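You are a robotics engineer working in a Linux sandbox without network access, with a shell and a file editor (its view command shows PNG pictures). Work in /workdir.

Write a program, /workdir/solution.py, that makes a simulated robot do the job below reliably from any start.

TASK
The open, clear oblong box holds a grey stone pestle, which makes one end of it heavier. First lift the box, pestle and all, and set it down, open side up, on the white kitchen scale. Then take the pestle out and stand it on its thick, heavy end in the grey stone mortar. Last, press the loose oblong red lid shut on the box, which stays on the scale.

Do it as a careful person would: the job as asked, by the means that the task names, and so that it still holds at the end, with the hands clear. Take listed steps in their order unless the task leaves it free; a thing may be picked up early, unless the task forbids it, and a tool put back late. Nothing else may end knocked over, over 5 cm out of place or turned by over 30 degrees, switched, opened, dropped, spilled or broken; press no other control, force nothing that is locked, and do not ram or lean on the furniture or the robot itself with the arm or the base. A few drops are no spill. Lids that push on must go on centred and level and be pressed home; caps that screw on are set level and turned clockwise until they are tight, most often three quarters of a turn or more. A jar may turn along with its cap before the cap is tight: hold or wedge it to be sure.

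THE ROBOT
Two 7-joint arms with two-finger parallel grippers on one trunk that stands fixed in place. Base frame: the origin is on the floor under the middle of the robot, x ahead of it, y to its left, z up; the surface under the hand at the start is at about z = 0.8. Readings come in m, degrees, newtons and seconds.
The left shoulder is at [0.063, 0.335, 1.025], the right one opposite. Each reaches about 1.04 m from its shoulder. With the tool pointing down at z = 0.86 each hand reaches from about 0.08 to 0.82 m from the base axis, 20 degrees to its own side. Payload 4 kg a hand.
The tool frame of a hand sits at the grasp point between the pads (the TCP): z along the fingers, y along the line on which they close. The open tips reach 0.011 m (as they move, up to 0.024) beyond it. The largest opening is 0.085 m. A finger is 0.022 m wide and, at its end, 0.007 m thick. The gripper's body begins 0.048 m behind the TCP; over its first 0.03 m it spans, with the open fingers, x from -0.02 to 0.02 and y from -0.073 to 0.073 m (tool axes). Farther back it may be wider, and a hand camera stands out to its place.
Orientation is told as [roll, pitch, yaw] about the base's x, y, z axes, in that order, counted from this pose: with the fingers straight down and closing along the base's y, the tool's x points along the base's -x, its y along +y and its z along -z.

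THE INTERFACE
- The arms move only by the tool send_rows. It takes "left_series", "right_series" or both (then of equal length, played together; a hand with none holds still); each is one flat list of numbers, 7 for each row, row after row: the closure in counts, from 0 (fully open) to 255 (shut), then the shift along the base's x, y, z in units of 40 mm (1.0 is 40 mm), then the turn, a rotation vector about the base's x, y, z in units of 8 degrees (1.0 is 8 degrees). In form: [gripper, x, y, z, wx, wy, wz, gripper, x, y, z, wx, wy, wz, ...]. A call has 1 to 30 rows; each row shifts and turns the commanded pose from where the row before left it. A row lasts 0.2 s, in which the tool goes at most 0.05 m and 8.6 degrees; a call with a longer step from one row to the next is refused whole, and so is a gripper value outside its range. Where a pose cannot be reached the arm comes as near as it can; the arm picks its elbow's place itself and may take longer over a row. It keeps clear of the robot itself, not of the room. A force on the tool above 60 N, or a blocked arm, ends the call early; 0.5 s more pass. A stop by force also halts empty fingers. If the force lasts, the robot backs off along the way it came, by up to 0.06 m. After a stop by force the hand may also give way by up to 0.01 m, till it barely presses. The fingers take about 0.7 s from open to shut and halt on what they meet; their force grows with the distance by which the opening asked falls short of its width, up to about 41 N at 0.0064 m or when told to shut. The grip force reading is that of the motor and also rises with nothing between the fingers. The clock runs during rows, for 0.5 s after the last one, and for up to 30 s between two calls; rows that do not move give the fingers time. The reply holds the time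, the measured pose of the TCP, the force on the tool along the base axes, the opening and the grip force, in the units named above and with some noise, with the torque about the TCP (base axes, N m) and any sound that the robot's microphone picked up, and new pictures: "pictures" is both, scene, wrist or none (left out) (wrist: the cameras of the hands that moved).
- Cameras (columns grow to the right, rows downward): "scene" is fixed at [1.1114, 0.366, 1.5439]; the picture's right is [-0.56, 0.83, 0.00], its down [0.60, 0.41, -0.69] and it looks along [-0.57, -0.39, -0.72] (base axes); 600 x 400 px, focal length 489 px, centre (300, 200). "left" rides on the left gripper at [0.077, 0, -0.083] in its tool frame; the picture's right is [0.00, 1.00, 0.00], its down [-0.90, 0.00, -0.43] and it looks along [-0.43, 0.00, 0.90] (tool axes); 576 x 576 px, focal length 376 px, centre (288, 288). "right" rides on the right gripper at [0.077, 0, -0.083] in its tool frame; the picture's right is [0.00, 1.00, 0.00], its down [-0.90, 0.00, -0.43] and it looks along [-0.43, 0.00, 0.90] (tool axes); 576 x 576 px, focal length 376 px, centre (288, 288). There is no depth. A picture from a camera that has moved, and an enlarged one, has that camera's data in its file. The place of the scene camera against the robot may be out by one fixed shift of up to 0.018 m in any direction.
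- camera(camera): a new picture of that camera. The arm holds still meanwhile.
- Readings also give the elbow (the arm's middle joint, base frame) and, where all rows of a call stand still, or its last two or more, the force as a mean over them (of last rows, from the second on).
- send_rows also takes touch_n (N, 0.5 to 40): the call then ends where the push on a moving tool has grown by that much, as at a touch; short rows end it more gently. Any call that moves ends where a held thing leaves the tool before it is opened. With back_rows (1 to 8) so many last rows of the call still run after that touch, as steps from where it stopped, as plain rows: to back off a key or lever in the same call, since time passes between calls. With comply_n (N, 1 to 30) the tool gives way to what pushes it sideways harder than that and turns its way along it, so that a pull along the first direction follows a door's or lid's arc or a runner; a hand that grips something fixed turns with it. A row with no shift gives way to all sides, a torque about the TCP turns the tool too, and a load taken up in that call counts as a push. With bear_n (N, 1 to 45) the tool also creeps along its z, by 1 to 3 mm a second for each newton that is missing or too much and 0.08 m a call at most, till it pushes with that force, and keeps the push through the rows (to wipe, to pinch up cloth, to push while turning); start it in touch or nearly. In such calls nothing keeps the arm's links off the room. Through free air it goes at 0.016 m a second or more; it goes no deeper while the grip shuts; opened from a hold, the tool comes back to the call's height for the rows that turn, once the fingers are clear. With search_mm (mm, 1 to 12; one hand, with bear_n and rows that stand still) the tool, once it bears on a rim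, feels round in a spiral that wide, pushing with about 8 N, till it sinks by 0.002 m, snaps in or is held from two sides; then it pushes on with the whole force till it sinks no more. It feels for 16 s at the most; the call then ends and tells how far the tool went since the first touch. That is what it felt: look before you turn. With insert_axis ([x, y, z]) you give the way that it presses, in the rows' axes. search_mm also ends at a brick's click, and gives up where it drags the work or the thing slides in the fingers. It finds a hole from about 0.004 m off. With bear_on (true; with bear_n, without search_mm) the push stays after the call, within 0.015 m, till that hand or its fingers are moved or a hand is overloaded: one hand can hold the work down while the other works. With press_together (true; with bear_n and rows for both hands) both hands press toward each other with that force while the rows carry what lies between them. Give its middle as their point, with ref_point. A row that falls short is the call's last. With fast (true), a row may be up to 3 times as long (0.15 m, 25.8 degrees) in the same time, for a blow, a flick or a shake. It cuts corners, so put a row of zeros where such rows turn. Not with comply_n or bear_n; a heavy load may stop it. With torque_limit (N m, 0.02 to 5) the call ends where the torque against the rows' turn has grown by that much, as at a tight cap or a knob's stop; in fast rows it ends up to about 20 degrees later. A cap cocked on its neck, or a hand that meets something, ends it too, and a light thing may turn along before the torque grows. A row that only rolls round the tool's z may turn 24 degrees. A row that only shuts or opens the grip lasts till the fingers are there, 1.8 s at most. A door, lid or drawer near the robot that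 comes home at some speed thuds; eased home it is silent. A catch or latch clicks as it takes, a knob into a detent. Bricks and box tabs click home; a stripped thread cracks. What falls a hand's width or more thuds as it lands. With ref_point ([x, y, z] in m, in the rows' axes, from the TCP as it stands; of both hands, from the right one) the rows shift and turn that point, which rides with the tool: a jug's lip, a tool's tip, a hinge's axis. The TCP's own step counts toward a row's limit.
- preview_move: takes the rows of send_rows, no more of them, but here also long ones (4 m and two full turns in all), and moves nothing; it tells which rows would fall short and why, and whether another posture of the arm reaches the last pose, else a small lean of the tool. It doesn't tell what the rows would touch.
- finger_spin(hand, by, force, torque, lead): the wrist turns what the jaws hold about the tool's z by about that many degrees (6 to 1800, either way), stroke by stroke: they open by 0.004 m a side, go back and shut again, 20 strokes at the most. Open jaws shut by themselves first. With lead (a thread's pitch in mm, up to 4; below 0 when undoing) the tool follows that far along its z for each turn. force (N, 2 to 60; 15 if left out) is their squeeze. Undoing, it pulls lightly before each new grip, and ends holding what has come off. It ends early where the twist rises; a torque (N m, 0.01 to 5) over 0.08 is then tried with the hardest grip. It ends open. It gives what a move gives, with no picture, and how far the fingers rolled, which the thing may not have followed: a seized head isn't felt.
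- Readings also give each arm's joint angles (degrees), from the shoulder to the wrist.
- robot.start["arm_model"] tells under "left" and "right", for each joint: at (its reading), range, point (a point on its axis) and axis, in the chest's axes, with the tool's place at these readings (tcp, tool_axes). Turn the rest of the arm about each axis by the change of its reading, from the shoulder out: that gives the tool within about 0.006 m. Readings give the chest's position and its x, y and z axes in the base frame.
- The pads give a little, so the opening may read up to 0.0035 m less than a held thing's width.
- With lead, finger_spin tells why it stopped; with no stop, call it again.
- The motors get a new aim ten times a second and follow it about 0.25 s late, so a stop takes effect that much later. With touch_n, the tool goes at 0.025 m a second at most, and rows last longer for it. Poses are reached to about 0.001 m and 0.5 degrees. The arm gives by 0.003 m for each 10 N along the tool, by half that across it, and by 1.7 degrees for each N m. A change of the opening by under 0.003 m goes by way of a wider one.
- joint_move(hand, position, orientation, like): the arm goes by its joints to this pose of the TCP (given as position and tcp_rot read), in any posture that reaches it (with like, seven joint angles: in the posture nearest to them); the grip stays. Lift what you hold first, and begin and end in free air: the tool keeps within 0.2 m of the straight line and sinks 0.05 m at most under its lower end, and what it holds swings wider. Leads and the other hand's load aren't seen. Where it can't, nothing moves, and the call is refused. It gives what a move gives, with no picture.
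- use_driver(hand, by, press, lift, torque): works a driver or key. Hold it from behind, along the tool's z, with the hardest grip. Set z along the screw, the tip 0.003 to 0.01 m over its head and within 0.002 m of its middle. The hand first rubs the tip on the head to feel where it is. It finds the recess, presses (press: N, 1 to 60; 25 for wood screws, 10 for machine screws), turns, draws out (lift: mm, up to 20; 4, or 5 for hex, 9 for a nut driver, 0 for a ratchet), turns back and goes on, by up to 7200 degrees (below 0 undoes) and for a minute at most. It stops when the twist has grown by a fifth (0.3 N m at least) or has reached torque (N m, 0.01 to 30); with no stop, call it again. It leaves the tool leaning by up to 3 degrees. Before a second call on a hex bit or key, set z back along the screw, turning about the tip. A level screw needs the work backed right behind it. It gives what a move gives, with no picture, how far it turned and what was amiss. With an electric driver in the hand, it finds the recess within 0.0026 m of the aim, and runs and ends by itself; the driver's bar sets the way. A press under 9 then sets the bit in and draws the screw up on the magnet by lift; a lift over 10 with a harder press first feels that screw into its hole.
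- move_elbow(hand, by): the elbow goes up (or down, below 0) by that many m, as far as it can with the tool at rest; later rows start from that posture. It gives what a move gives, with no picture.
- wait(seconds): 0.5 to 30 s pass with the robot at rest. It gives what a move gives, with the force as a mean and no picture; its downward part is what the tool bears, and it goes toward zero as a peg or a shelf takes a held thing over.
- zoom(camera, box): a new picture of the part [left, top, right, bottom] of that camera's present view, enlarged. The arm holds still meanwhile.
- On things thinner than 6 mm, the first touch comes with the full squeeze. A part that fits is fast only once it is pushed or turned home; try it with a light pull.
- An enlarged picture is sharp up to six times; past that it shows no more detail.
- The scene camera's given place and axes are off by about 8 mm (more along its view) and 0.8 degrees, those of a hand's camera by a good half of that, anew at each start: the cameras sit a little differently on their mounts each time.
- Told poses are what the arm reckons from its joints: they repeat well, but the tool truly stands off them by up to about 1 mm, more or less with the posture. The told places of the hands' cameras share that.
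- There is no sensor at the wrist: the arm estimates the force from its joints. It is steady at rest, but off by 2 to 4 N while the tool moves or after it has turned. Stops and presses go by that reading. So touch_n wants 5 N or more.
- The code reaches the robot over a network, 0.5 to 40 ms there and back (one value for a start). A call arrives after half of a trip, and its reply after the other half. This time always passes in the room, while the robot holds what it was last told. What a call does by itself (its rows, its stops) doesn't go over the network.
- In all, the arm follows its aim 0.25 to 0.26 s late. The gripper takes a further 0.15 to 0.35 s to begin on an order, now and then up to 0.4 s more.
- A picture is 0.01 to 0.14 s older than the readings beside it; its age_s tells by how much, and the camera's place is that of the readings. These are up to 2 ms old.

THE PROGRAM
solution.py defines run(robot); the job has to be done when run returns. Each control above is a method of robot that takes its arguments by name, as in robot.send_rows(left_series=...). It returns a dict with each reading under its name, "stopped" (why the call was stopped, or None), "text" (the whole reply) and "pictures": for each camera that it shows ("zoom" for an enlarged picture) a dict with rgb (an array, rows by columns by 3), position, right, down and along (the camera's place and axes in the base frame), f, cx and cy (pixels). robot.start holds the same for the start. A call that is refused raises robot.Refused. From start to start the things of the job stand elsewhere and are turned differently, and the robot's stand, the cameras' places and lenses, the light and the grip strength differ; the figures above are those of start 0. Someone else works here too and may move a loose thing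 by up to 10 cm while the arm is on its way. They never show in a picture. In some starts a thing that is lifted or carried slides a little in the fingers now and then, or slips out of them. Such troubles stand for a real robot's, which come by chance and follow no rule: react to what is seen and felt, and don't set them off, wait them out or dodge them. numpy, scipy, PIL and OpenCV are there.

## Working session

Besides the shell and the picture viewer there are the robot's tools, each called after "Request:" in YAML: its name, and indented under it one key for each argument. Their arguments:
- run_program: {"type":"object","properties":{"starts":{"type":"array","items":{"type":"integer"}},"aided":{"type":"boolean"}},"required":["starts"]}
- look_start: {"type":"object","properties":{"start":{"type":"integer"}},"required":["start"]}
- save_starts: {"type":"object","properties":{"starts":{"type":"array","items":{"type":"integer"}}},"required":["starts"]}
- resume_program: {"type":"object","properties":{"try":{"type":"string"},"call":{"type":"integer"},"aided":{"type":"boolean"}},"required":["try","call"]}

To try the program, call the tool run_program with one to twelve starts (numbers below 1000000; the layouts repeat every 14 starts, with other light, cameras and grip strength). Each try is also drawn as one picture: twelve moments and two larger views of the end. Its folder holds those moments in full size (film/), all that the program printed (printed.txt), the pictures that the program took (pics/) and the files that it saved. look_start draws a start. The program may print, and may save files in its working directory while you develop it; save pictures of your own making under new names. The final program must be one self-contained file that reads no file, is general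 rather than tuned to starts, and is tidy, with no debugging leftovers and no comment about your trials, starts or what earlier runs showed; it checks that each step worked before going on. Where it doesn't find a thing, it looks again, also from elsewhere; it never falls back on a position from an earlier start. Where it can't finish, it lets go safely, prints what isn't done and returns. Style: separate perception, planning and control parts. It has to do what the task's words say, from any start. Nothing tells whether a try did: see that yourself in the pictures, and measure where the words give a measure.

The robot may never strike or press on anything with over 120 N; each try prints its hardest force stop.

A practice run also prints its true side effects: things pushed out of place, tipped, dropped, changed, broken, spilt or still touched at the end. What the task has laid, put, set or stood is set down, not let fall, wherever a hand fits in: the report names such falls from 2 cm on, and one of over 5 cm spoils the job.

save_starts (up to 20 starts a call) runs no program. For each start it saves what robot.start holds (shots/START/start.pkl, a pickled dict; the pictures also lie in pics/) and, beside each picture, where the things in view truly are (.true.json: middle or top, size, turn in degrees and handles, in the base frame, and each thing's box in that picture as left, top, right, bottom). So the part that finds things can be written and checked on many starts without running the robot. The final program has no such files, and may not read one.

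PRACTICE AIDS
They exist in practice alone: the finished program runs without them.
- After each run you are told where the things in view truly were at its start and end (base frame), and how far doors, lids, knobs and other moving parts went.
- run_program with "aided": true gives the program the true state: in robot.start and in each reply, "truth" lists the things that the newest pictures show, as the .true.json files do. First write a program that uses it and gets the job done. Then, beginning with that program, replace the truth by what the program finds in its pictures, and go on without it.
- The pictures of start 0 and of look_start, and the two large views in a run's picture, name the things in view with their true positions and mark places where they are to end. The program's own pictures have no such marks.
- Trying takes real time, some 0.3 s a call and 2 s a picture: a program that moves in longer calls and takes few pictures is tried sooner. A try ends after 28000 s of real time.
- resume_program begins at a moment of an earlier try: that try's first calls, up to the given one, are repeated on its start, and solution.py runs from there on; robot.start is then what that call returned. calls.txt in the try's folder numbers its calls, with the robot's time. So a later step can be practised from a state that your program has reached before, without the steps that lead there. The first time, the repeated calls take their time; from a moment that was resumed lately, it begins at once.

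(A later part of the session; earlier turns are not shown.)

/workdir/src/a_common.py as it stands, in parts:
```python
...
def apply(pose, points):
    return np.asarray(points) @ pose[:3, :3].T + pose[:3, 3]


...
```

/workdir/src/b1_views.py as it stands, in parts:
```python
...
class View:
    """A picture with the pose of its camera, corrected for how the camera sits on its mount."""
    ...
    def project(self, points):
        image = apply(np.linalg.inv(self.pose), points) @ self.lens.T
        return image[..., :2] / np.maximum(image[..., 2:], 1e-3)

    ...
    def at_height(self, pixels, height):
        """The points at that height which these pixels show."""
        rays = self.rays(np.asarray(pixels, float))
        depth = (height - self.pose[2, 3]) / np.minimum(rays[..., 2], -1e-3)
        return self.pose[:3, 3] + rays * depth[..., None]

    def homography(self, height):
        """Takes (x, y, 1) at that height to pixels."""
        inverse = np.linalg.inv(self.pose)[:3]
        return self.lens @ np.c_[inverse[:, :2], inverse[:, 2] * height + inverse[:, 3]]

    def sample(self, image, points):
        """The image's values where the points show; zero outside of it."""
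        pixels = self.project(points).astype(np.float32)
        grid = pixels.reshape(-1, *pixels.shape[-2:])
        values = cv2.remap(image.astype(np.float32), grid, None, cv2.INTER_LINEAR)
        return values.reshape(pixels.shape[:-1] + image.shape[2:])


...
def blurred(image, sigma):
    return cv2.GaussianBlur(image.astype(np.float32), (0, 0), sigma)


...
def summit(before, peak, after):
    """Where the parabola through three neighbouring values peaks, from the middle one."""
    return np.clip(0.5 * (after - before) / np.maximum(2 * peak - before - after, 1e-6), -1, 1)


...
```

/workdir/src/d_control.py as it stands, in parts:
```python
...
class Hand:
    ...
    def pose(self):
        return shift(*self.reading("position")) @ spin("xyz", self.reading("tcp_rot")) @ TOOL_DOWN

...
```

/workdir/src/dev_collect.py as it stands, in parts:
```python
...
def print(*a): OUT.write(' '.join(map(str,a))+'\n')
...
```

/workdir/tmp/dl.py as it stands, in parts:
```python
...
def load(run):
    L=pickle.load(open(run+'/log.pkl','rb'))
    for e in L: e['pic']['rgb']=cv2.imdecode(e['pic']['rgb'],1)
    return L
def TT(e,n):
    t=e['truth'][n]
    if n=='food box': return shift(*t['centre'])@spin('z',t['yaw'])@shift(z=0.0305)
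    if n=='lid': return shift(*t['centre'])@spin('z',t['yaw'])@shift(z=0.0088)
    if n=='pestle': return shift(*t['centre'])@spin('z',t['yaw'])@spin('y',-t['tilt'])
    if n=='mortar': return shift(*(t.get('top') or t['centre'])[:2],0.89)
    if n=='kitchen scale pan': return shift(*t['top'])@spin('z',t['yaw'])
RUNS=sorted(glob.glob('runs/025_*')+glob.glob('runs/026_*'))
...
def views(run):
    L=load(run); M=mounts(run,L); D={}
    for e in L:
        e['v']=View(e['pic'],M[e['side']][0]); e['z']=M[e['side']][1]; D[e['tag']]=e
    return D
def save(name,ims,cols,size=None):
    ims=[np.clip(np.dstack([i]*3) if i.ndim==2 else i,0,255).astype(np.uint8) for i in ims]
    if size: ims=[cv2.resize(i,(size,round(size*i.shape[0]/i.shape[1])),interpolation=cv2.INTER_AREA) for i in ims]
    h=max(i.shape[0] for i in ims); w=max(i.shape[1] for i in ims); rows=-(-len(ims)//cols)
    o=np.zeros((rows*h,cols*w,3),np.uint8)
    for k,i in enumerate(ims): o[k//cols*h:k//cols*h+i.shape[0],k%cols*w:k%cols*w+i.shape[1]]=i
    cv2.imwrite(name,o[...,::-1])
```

View /workdir/tmp/a.png

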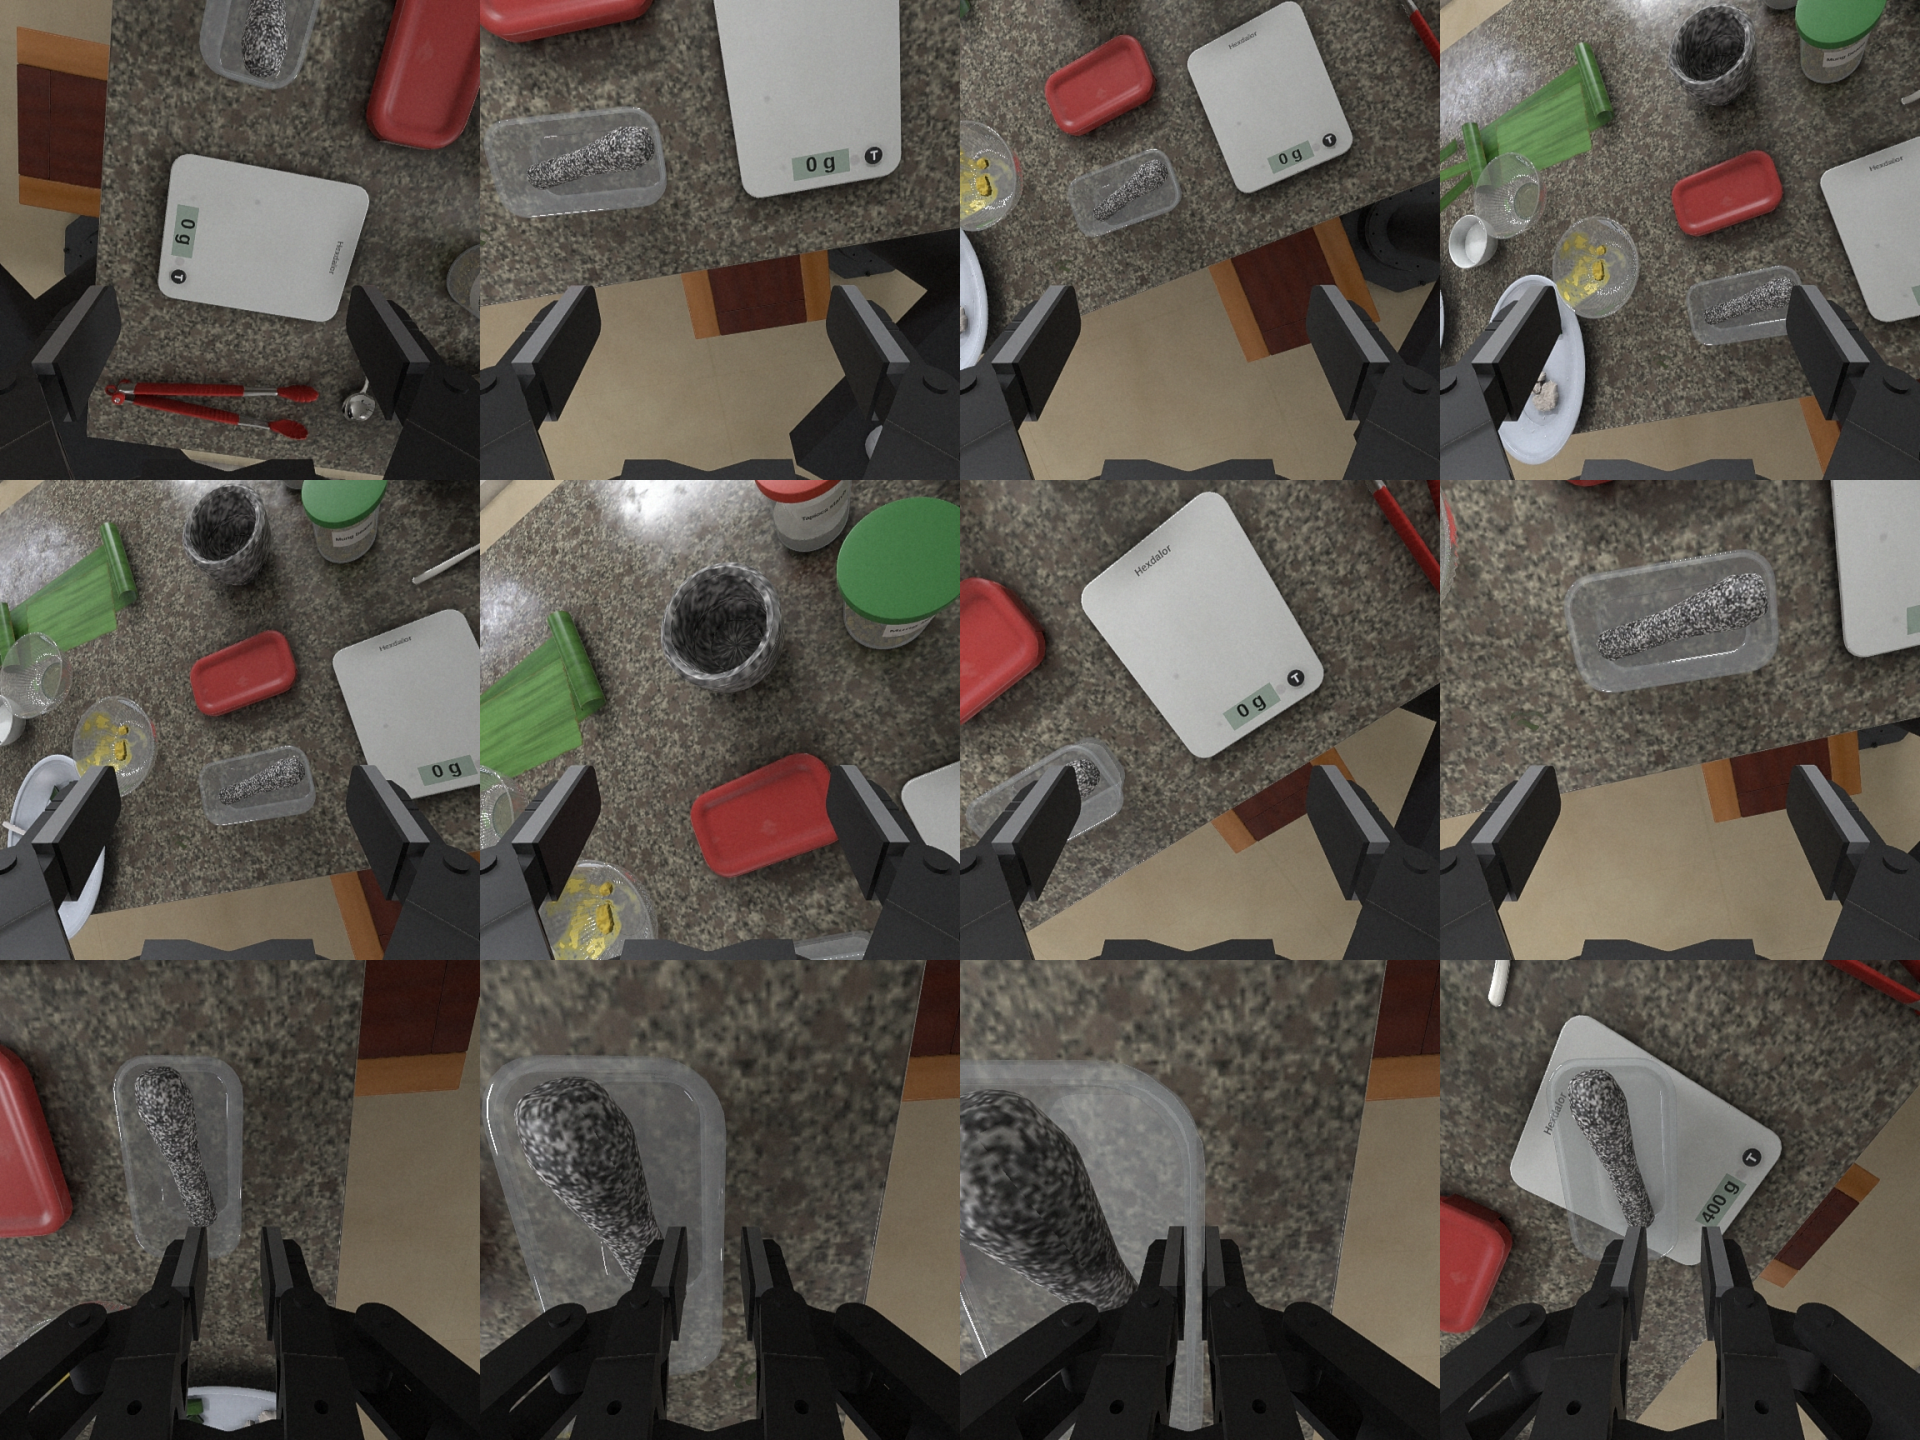

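View /workdir/tmp/m.png

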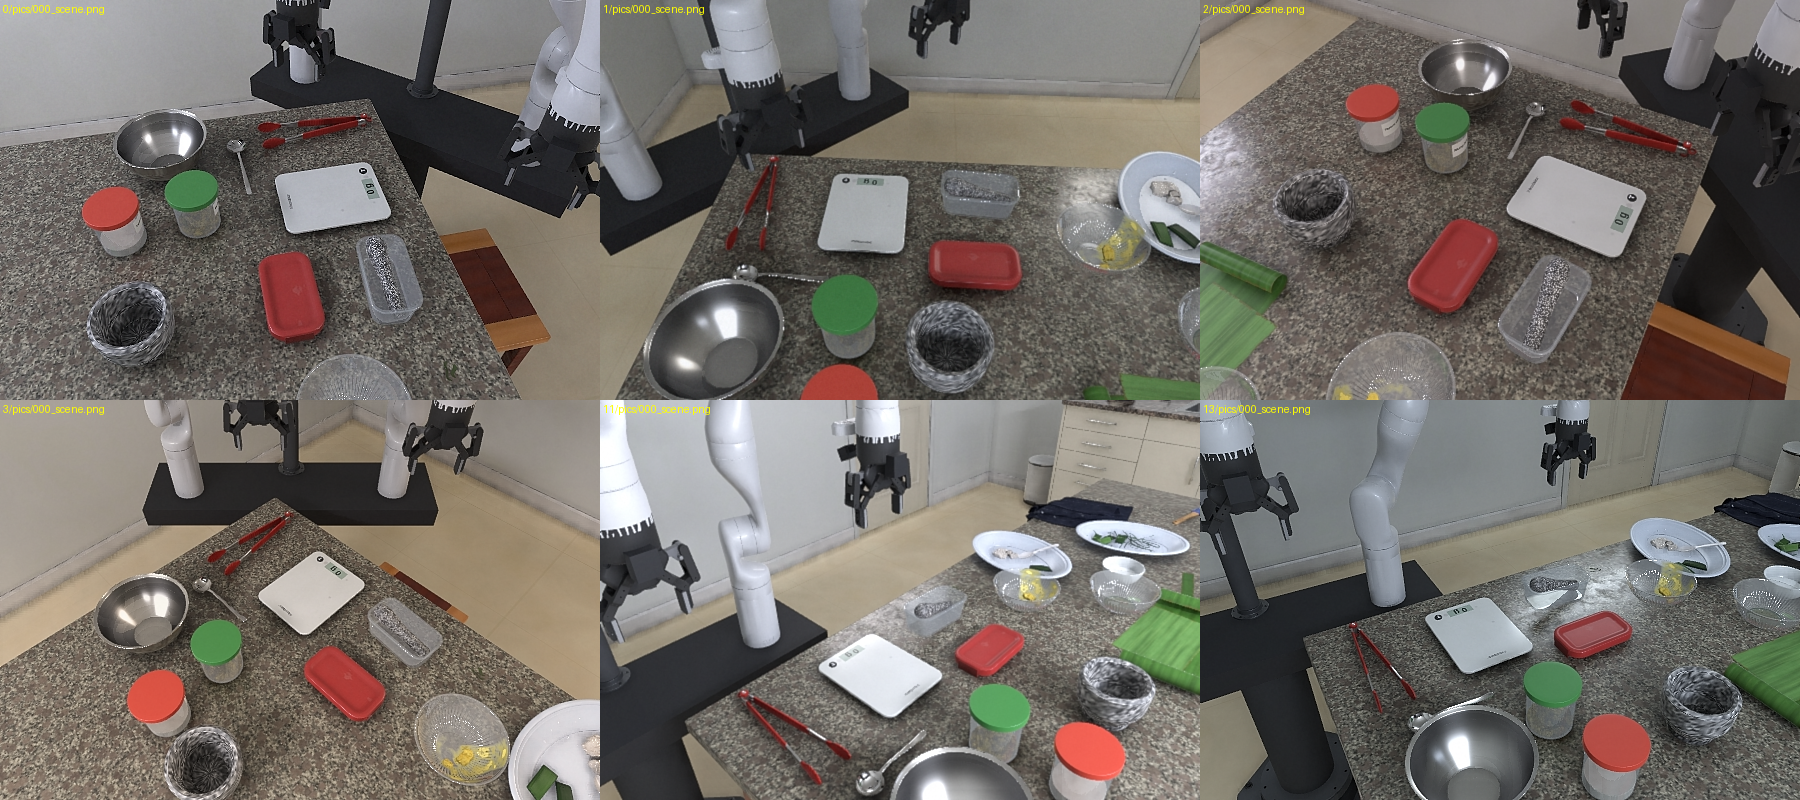

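```bash
cd /workdir && cat > src/b2_stereo.py <<'E'


def stereo(first, second, low, high, window=7):
    """The points that two views agree on between two heights, and their colours."""
    def mean(image):
        return cv2.blur(image, (window, window))

    def normalised(image):
        image = image - mean(image)
        return image / np.sqrt(mean(image * image) + 9)

    middle = first.at_height(first.lens[:2, 2], high)
    sweep = second.project([middle, first.at_height(first.lens[:2, 2], low)])
    nearness = np.linspace(*(1 / (first.pose[2, 3] - np.array([low, high]))),
                           int(np.linalg.norm(sweep[1] - sweep[0]) / 0.7) + 5)
    size = first.clear.shape[::-1]
    pattern = normalised(blurred(first.grey, 0.6))
    other = normalised(blurred(second.grey, 0.6)) * second.clear
    scores = []
    for height in first.pose[2, 3] - 1 / nearness:
        warp = first.homography(height) @ np.linalg.inv(second.homography(height))
        warped = cv2.warpPerspective(other, warp, size)
        scores.append(mean(pattern * warped) / np.sqrt((mean(warped * warped) + 0.05)
                                                       * (mean(pattern * pattern) + 0.05)))
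    scores = np.array(scores)
    best = scores[1:-1].argmax(0) + 1
    near = [np.take_along_axis(scores, best[None] + step, 0)[0] for step in (-1, 0, 1)]
    rival = np.where(abs(np.arange(len(scores))[:, None, None] - best) > 3, scores, 0).max(0)
    sure = first.clear & (near[1] > 0.7) & (near[1] > rival + 0.1)
    levels = np.where(sure, best, -9).astype(np.int16)
    cv2.filterSpeckles(levels, -9, 40, 1)
    rows, columns = np.nonzero(levels > 0)
    fine = np.interp((best + summit(*near))[rows, columns], np.arange(len(nearness)), nearness)
    return first.at_height(np.c_[columns, rows], first.pose[2, 3] - 1 / fine), first.rgb[rows, columns]
E
cat > tmp/v2.py <<'E'
exec(open('tmp/dl.py').read())
ims=[]
for run in ['runs/026_start99','runs/026_start103','runs/026_start109']:
    D=views(run)
    for t in ['survey_far','mortar','pestle','pestle_on']:
        if t not in D: continue
        a,b=D[t]['v'],D[t+'2']['v']; t0=time.time()
        P,C=stereo(a,b,0.785,0.99); print(run,t,len(P),time.time()-t0)
        px=a.project(P).round().astype(int); im=a.rgb*0.4
        col=cv2.applyColorMap(np.clip((P[:,2]-0.78)/0.14*255,0,255).astype(np.uint8)[:,None],cv2.COLORMAP_TURBO)[:,0,::-1]
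        im[px[:,1],px[:,0]]=col; ims.append(im[:400])
save('tmp/a.png',ims,4,480)
E
python3 tmp/v2.py
```

```text
runs/026_start99 survey_far 111648 0.6466414928436279
runs/026_start99 mortar 109755 1.0236916542053223
runs/026_start99 pestle 99850 1.7569859027862549
runs/026_start99 pestle_on 99138 0.9690980911254883
runs/026_start103 survey_far 121124 0.5604205131530762
runs/026_start103 mortar 127793 0.8846678733825684
runs/026_start103 pestle 109835 1.2714004516601562
runs/026_start109 survey_far 132622 0.39063000679016113
runs/026_start109 mortar 131024 0.6816329956054688
runs/026_start109 pestle 87099 1.643333911895752
runs/026_start109 pestle_on 103669 1.0010290145874023
```

View /workdir/tmp/a.png

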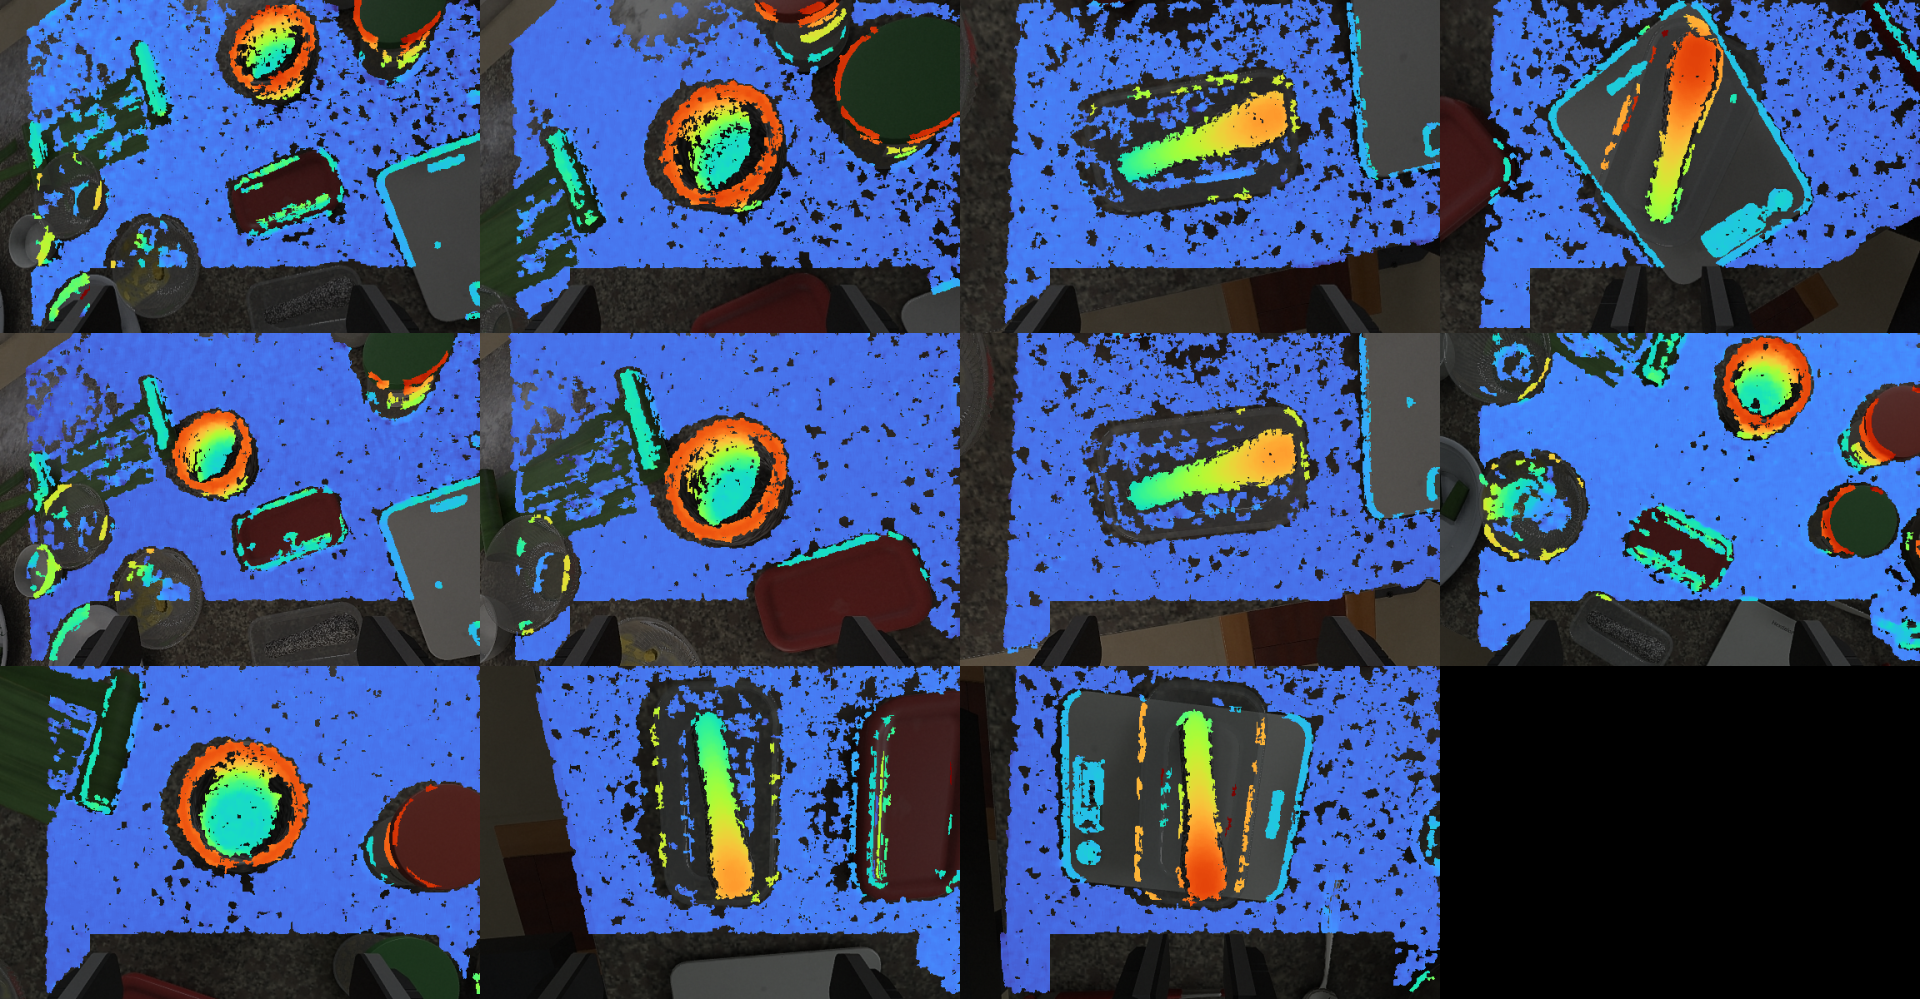

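```bash
cd /workdir && cat > tmp/clouds.py <<'E'
exec(open('tmp/dl.py').read())
out={}
for run in RUNS:
    D=views(run)
    for t in ['survey_near','survey_far','mortar','pestle','pestle_on','stood']:
        if t+'2' not in D: continue
        a,b=D[t]['v'],D[t+'2']['v']
        P,C=stereo(a,b,0.785,0.99); k=P[:,2]>D[t]['z']+0.012
        out[run,t]=dict(P=P[k].astype(np.float32),C=C[k].astype(np.uint8),truth=D[t]['truth'],z=D[t]['z'],cam=a.pose)
pickle.dump(out,open('tmp/clouds.pkl','wb'))
E
python3 tmp/clouds.py; cat > tmp/v3.py <<'E'
exec(open('tmp/dl.py').read())
import matplotlib; matplotlib.use('Agg'); import matplotlib.pyplot as plt
O=pickle.load(open('tmp/clouds.pkl','rb'))
fig,ax=plt.subplots(2,1,figsize=(14,12))
for (run,t),e in O.items():
    if t=='pestle_on':
        Q=apply(np.linalg.inv(TT(e,'pestle')),e['P']); r=np.hypot(Q[:,1],Q[:,2]); k=(r<0.03)&(abs(Q[:,0])<0.09)
        ax[0].plot(Q[k,0]*1e3,r[k]*1e3,',',alpha=0.3)
    if t=='mortar':
        Q=apply(np.linalg.inv(TT(e,'mortar')),e['P']); r=np.hypot(Q[:,1],Q[:,0]); k=(r<0.09)
        ax[1].plot(r[k]*1e3,Q[k,2]*1e3,',',alpha=0.3)
for a in ax: a.grid(); a.set_aspect('equal')
plt.savefig('tmp/a.png',dpi=90)
E
python3 tmp/v3.py
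```

```text
Traceback (most recent call last):
  File "/workdir/tmp/v3.py", line 2, in <module>
    import matplotlib; matplotlib.use('Agg'); import matplotlib.pyplot as plt
    ^^^^^^^^^^^^^^^^^
ModuleNotFoundError: No module named 'matplotlib'
```

```bash
cd /workdir && cat > tmp/v3.py <<'E'
exec(open('tmp/dl.py').read())
O=pickle.load(open('tmp/clouds.pkl','rb'))
im=np.zeros((900,1100,3),np.float32); cols=np.random.default_rng(1).uniform(20,80,(100,3)); n=0
def put(x,y,c):
    x=x.round().astype(int); y=y.round().astype(int); k=(x>=0)&(x<1100)&(y>=0)&(y<900); np.add.at(im,(y[k],x[k]),c)
for (run,t),e in O.items():
    n+=1
    if t=='pestle_on':
        Q=apply(np.linalg.inv(TT(e,'pestle')),e['P']); r=np.hypot(Q[:,1],Q[:,2]); k=(r<0.03)&(abs(Q[:,0])<0.09)
        put(550+Q[k,0]*6e3,240-r[k]*6e3,cols[n])
    if t=='mortar':
        Q=apply(np.linalg.inv(TT(e,'mortar')),e['P']); r=np.hypot(Q[:,1],Q[:,0]); k=(r<0.09)
        put(10+r[k]*6e3,360-Q[k,2]*6e3,cols[n]*0.5)
im[::60]+=40; im[:,10::60]+=40
save('tmp/a.png',[im],1)
E
python3 tmp/v3.py
```

```text
(no output)
```

View /workdir/tmp/a.png

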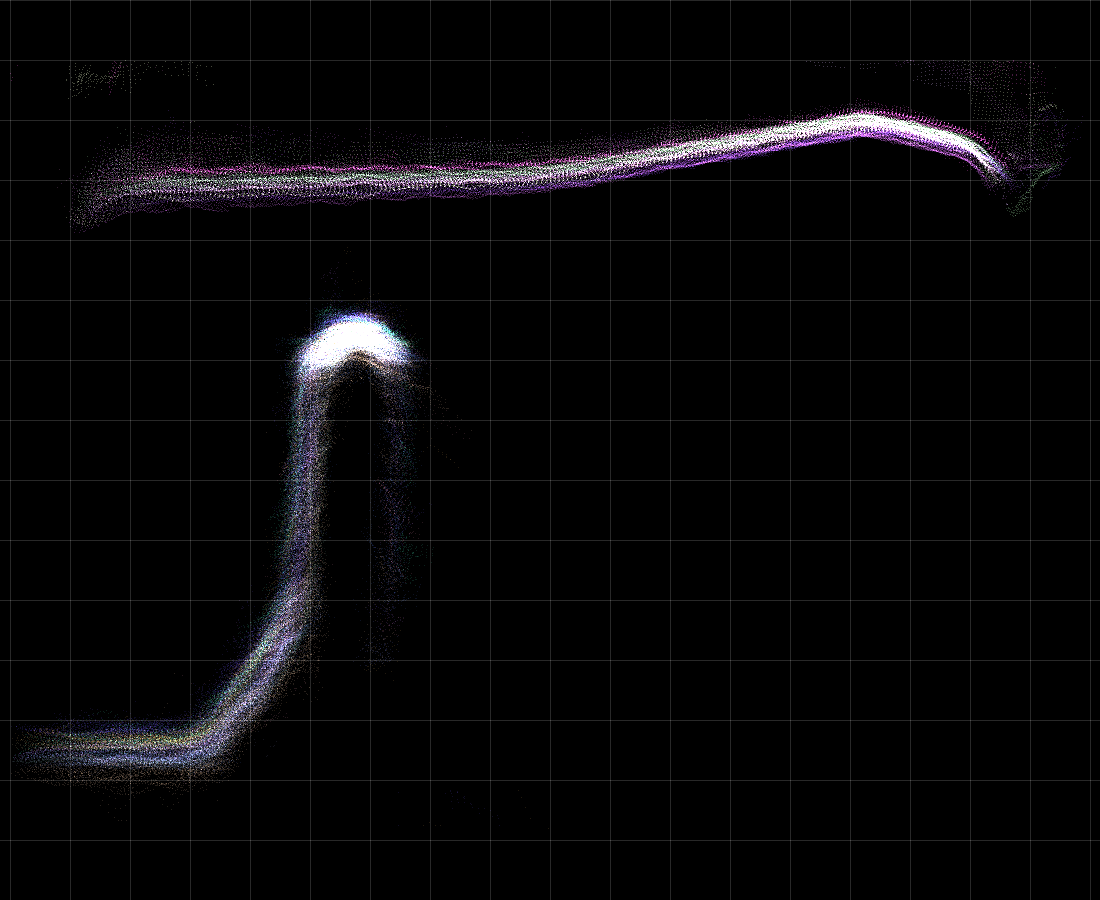

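```bash
cd /workdir && cat > tmp/v1.py <<'E'
exec(open('tmp/dl.py').read())
D=views('runs/026_start109')
tags=['pestle_pre','pestle_grip','pestle_lifted','carry','pestle_down','stood','box_empty','lid_pre','lid_grip','lid_over','lid_down','lid_set','lid_check','end']
ims=[D[t]['v'].rgb for t in tags]
D=views('runs/026_start99'); ims+=[D[t]['v'].rgb for t in ('box_empty','lid_check')]
save('tmp/a.png',ims,4,480)
E
python3 tmp/v1.py
```

```text
(no output)
```

View /workdir/tmp/a.png

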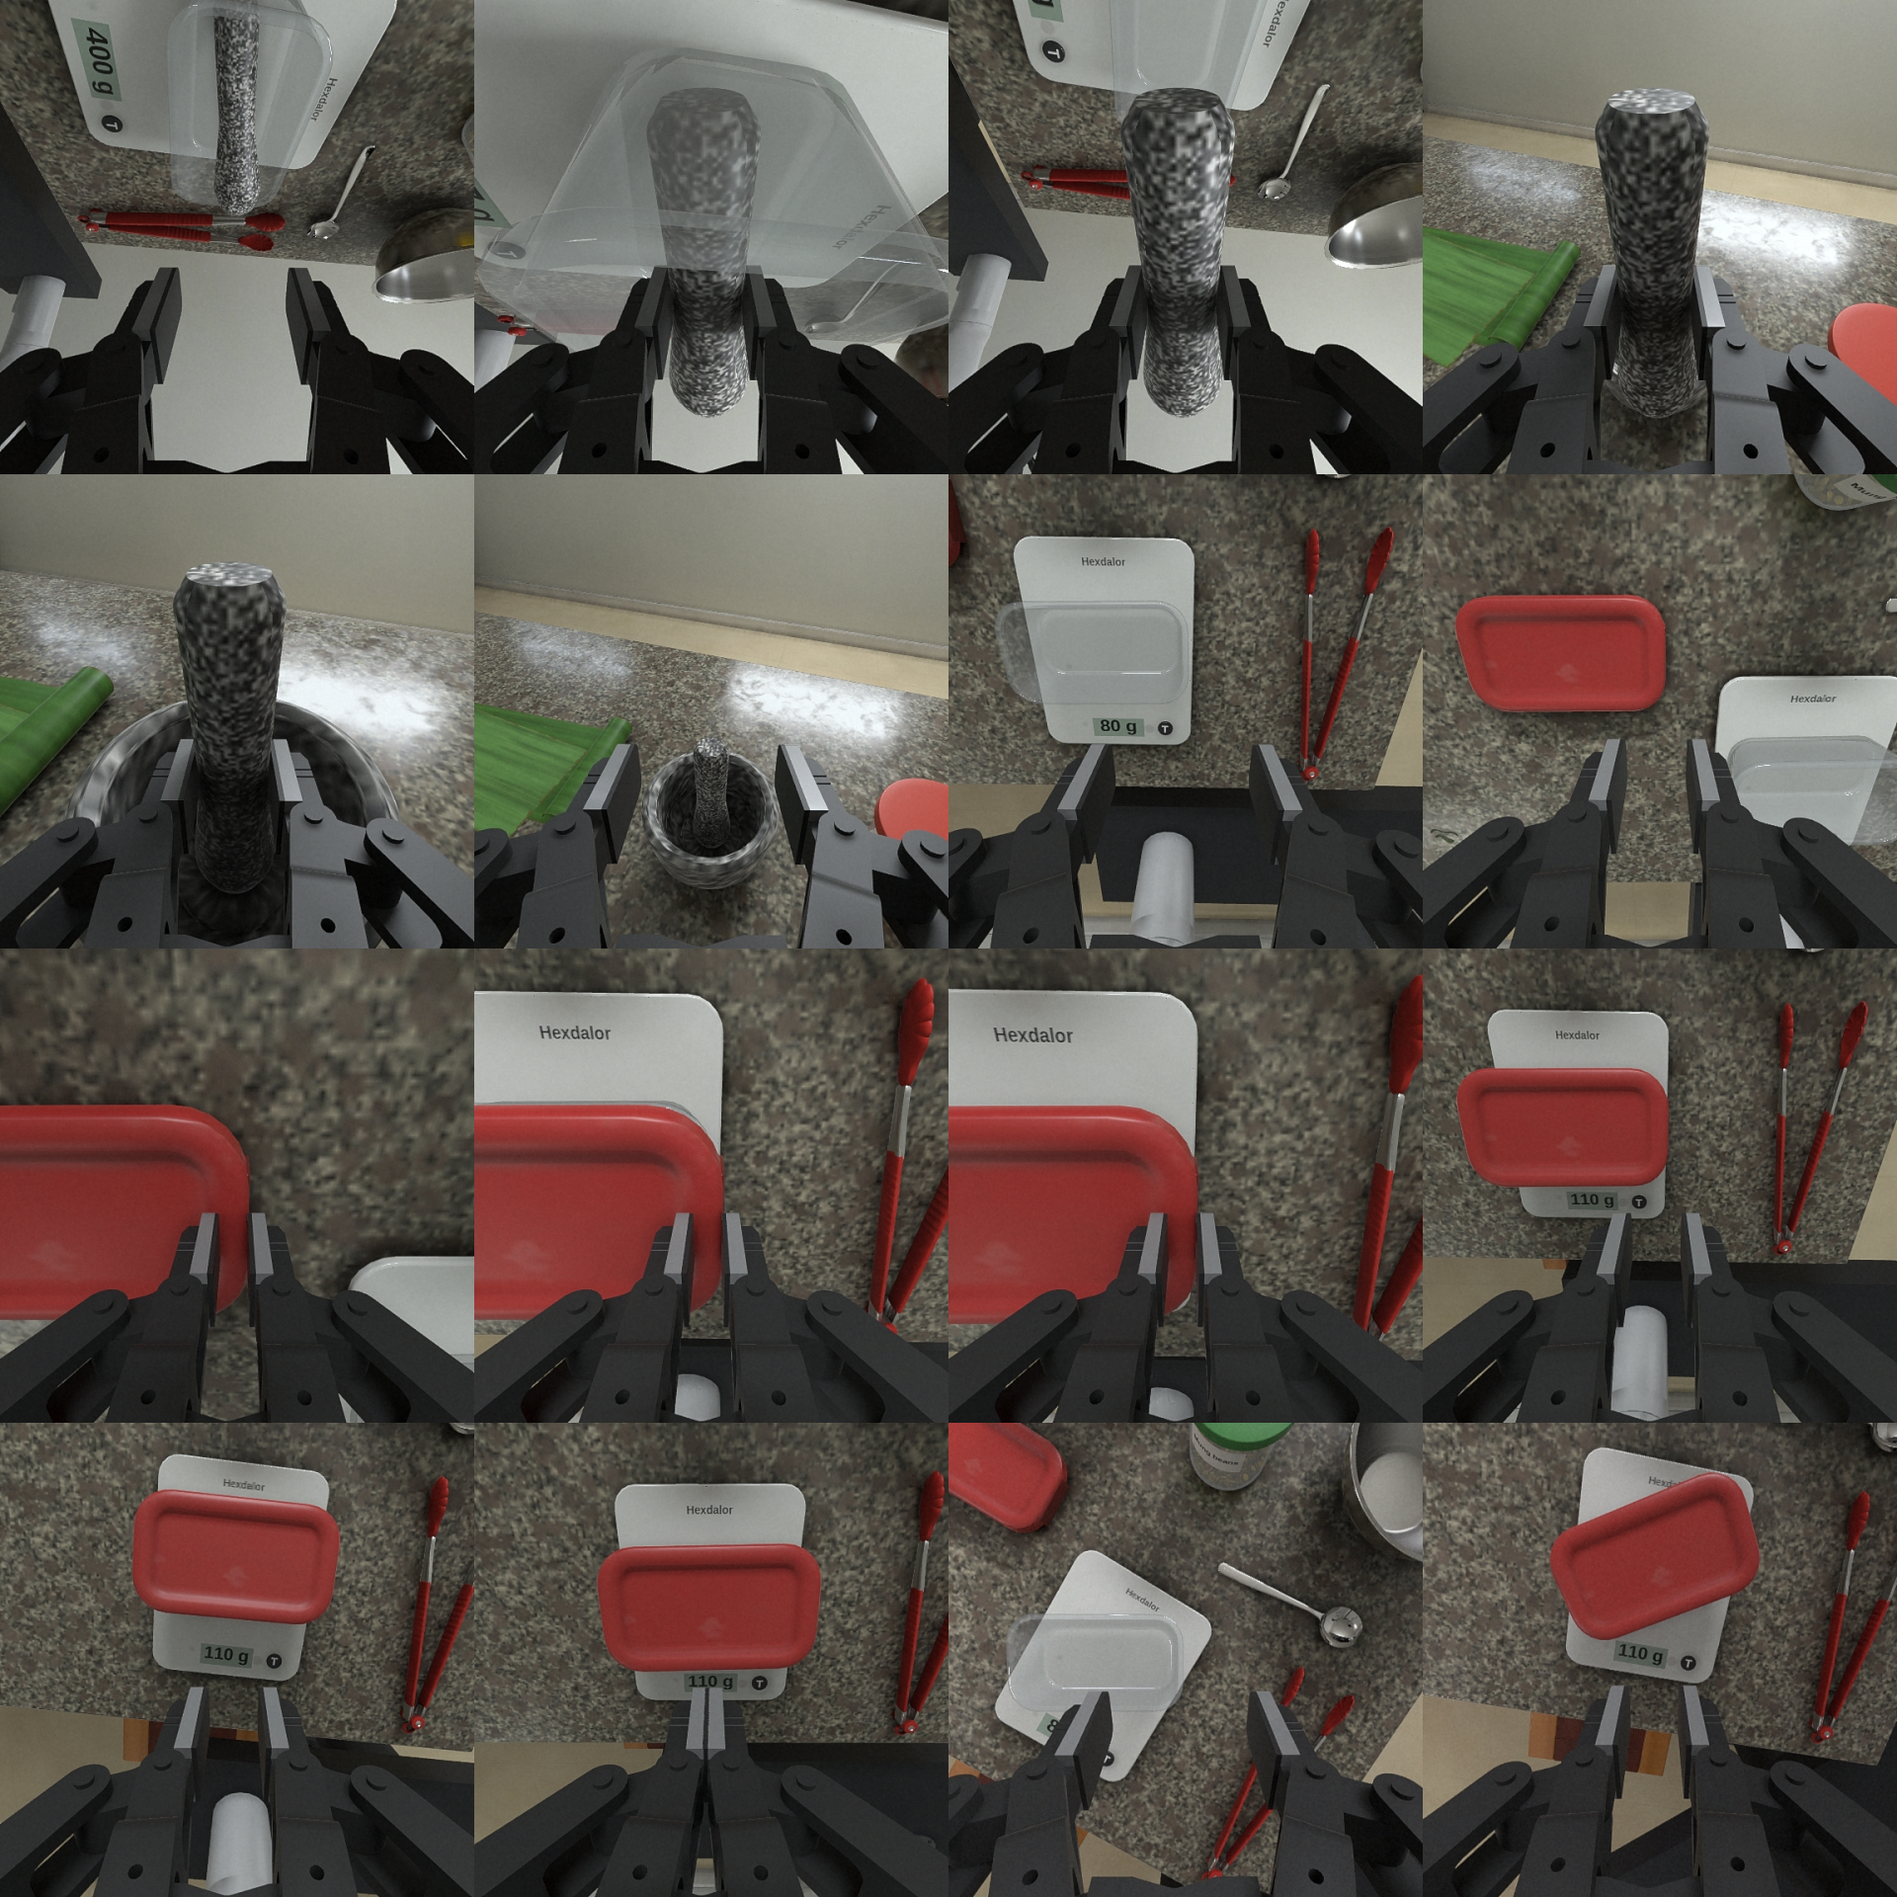

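```bash
cd /workdir && cat > tmp/v1.py <<'E'
exec(open('tmp/dl.py').read())
ims=[]
for run in RUNS:
    D=views(run)
    for t in ('box_empty','pestle'):
        if t not in D: continue
        e=D[t]; B=TT(e,'food box')
        u,w=np.meshgrid(np.arange(-240,240)*0.0004,np.arange(-150,150)*0.0004)
        g=apply(B,np.dstack([u,-w,0*u])); im=e['v'].sample(e['v'].rgb,g)
        lo,hi=np.percentile(im[60:-60,60:-60],[3,99]); 
        if t=='box_empty': lo-=25; hi+=20
        ims.append((im-lo)/(hi-lo)*255)
print(len(ims))
save('tmp/a.png',ims[:20],4)
E
python3 tmp/v1.py
```

```text
17
```

View /workdir/tmp/a.png

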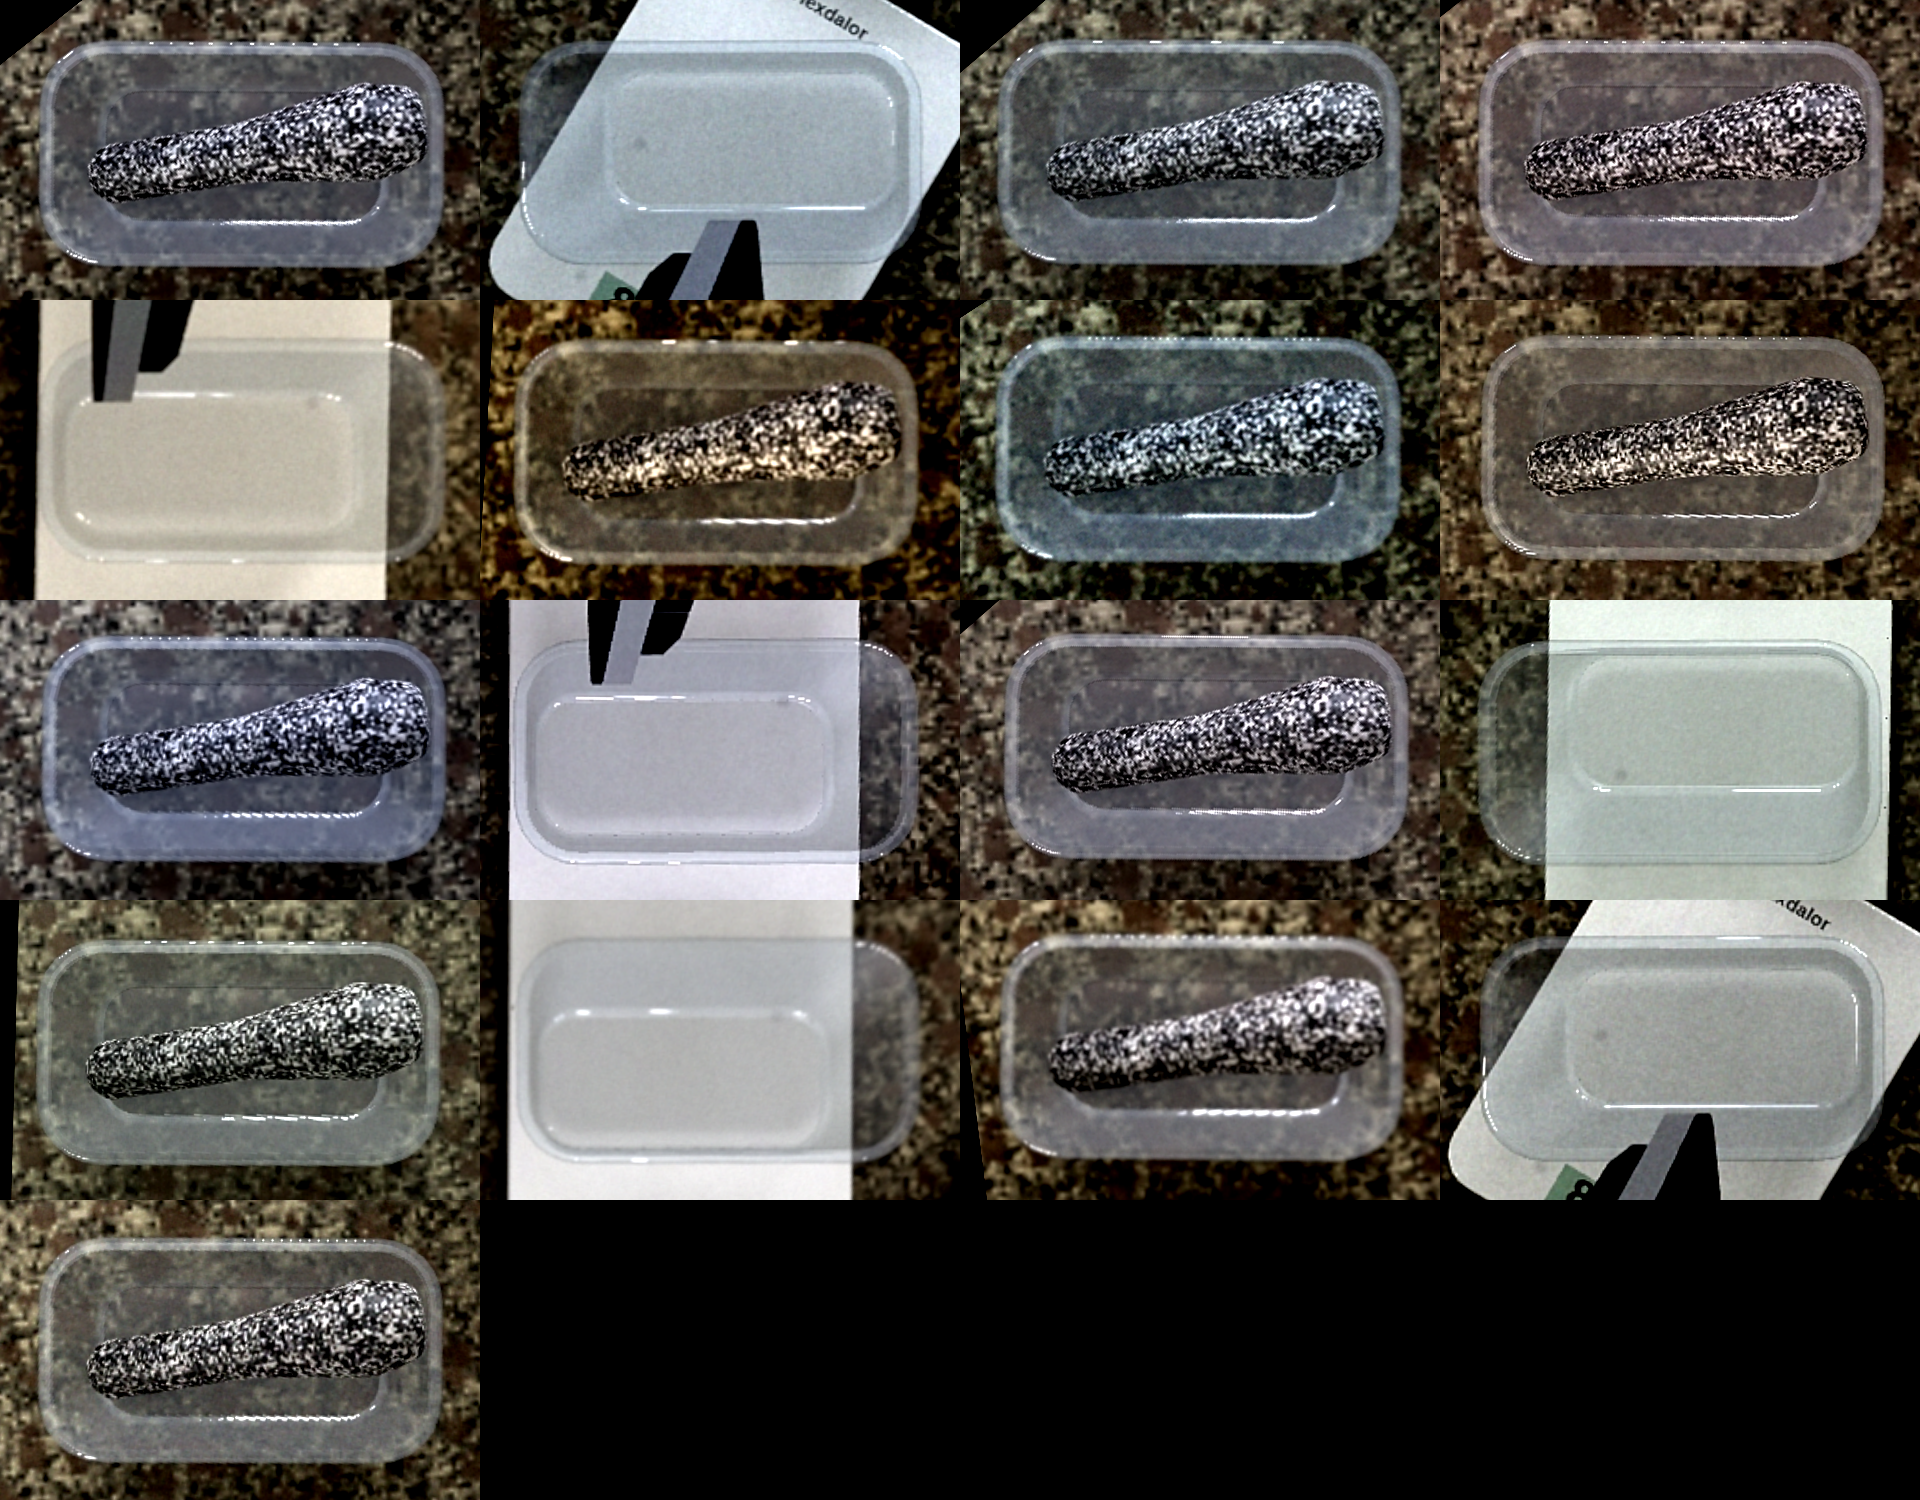

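```bash
cd /workdir
cat > tmp/v4.py <<'E'
exec(open('tmp/dl.py').read())
ims=[]
def red(rgb): return (rgb[...,0]-rgb[...,1:].max(-1))/(rgb[...,0]+20)
for s in range(20):
    st=pickle.load(open(f'shots/{s}/start.pkl','rb')); v=View(st['pictures']['scene'],fingers=False)
    g=blurred(v.grey,0.7); rough=np.sqrt(blurred((g-blurred(g,2))**2,1.5))
    sat=1-v.rgb.min(2)/(v.rgb.max(2)+1)
    white=(rough<0.02*g)&(g>1.25*np.median(g))&(sat<0.25)
    im=v.rgb*0.5; im[white]=(0,255,255); im[red(v.rgb)>0.3]=(255,0,255); im[red(v.rgb)>0.5]=(255,255,0); ims.append(im)
save('tmp/a.png',ims,5,390)
E
python3 tmp/v4.py
```

```text
(no output)
```

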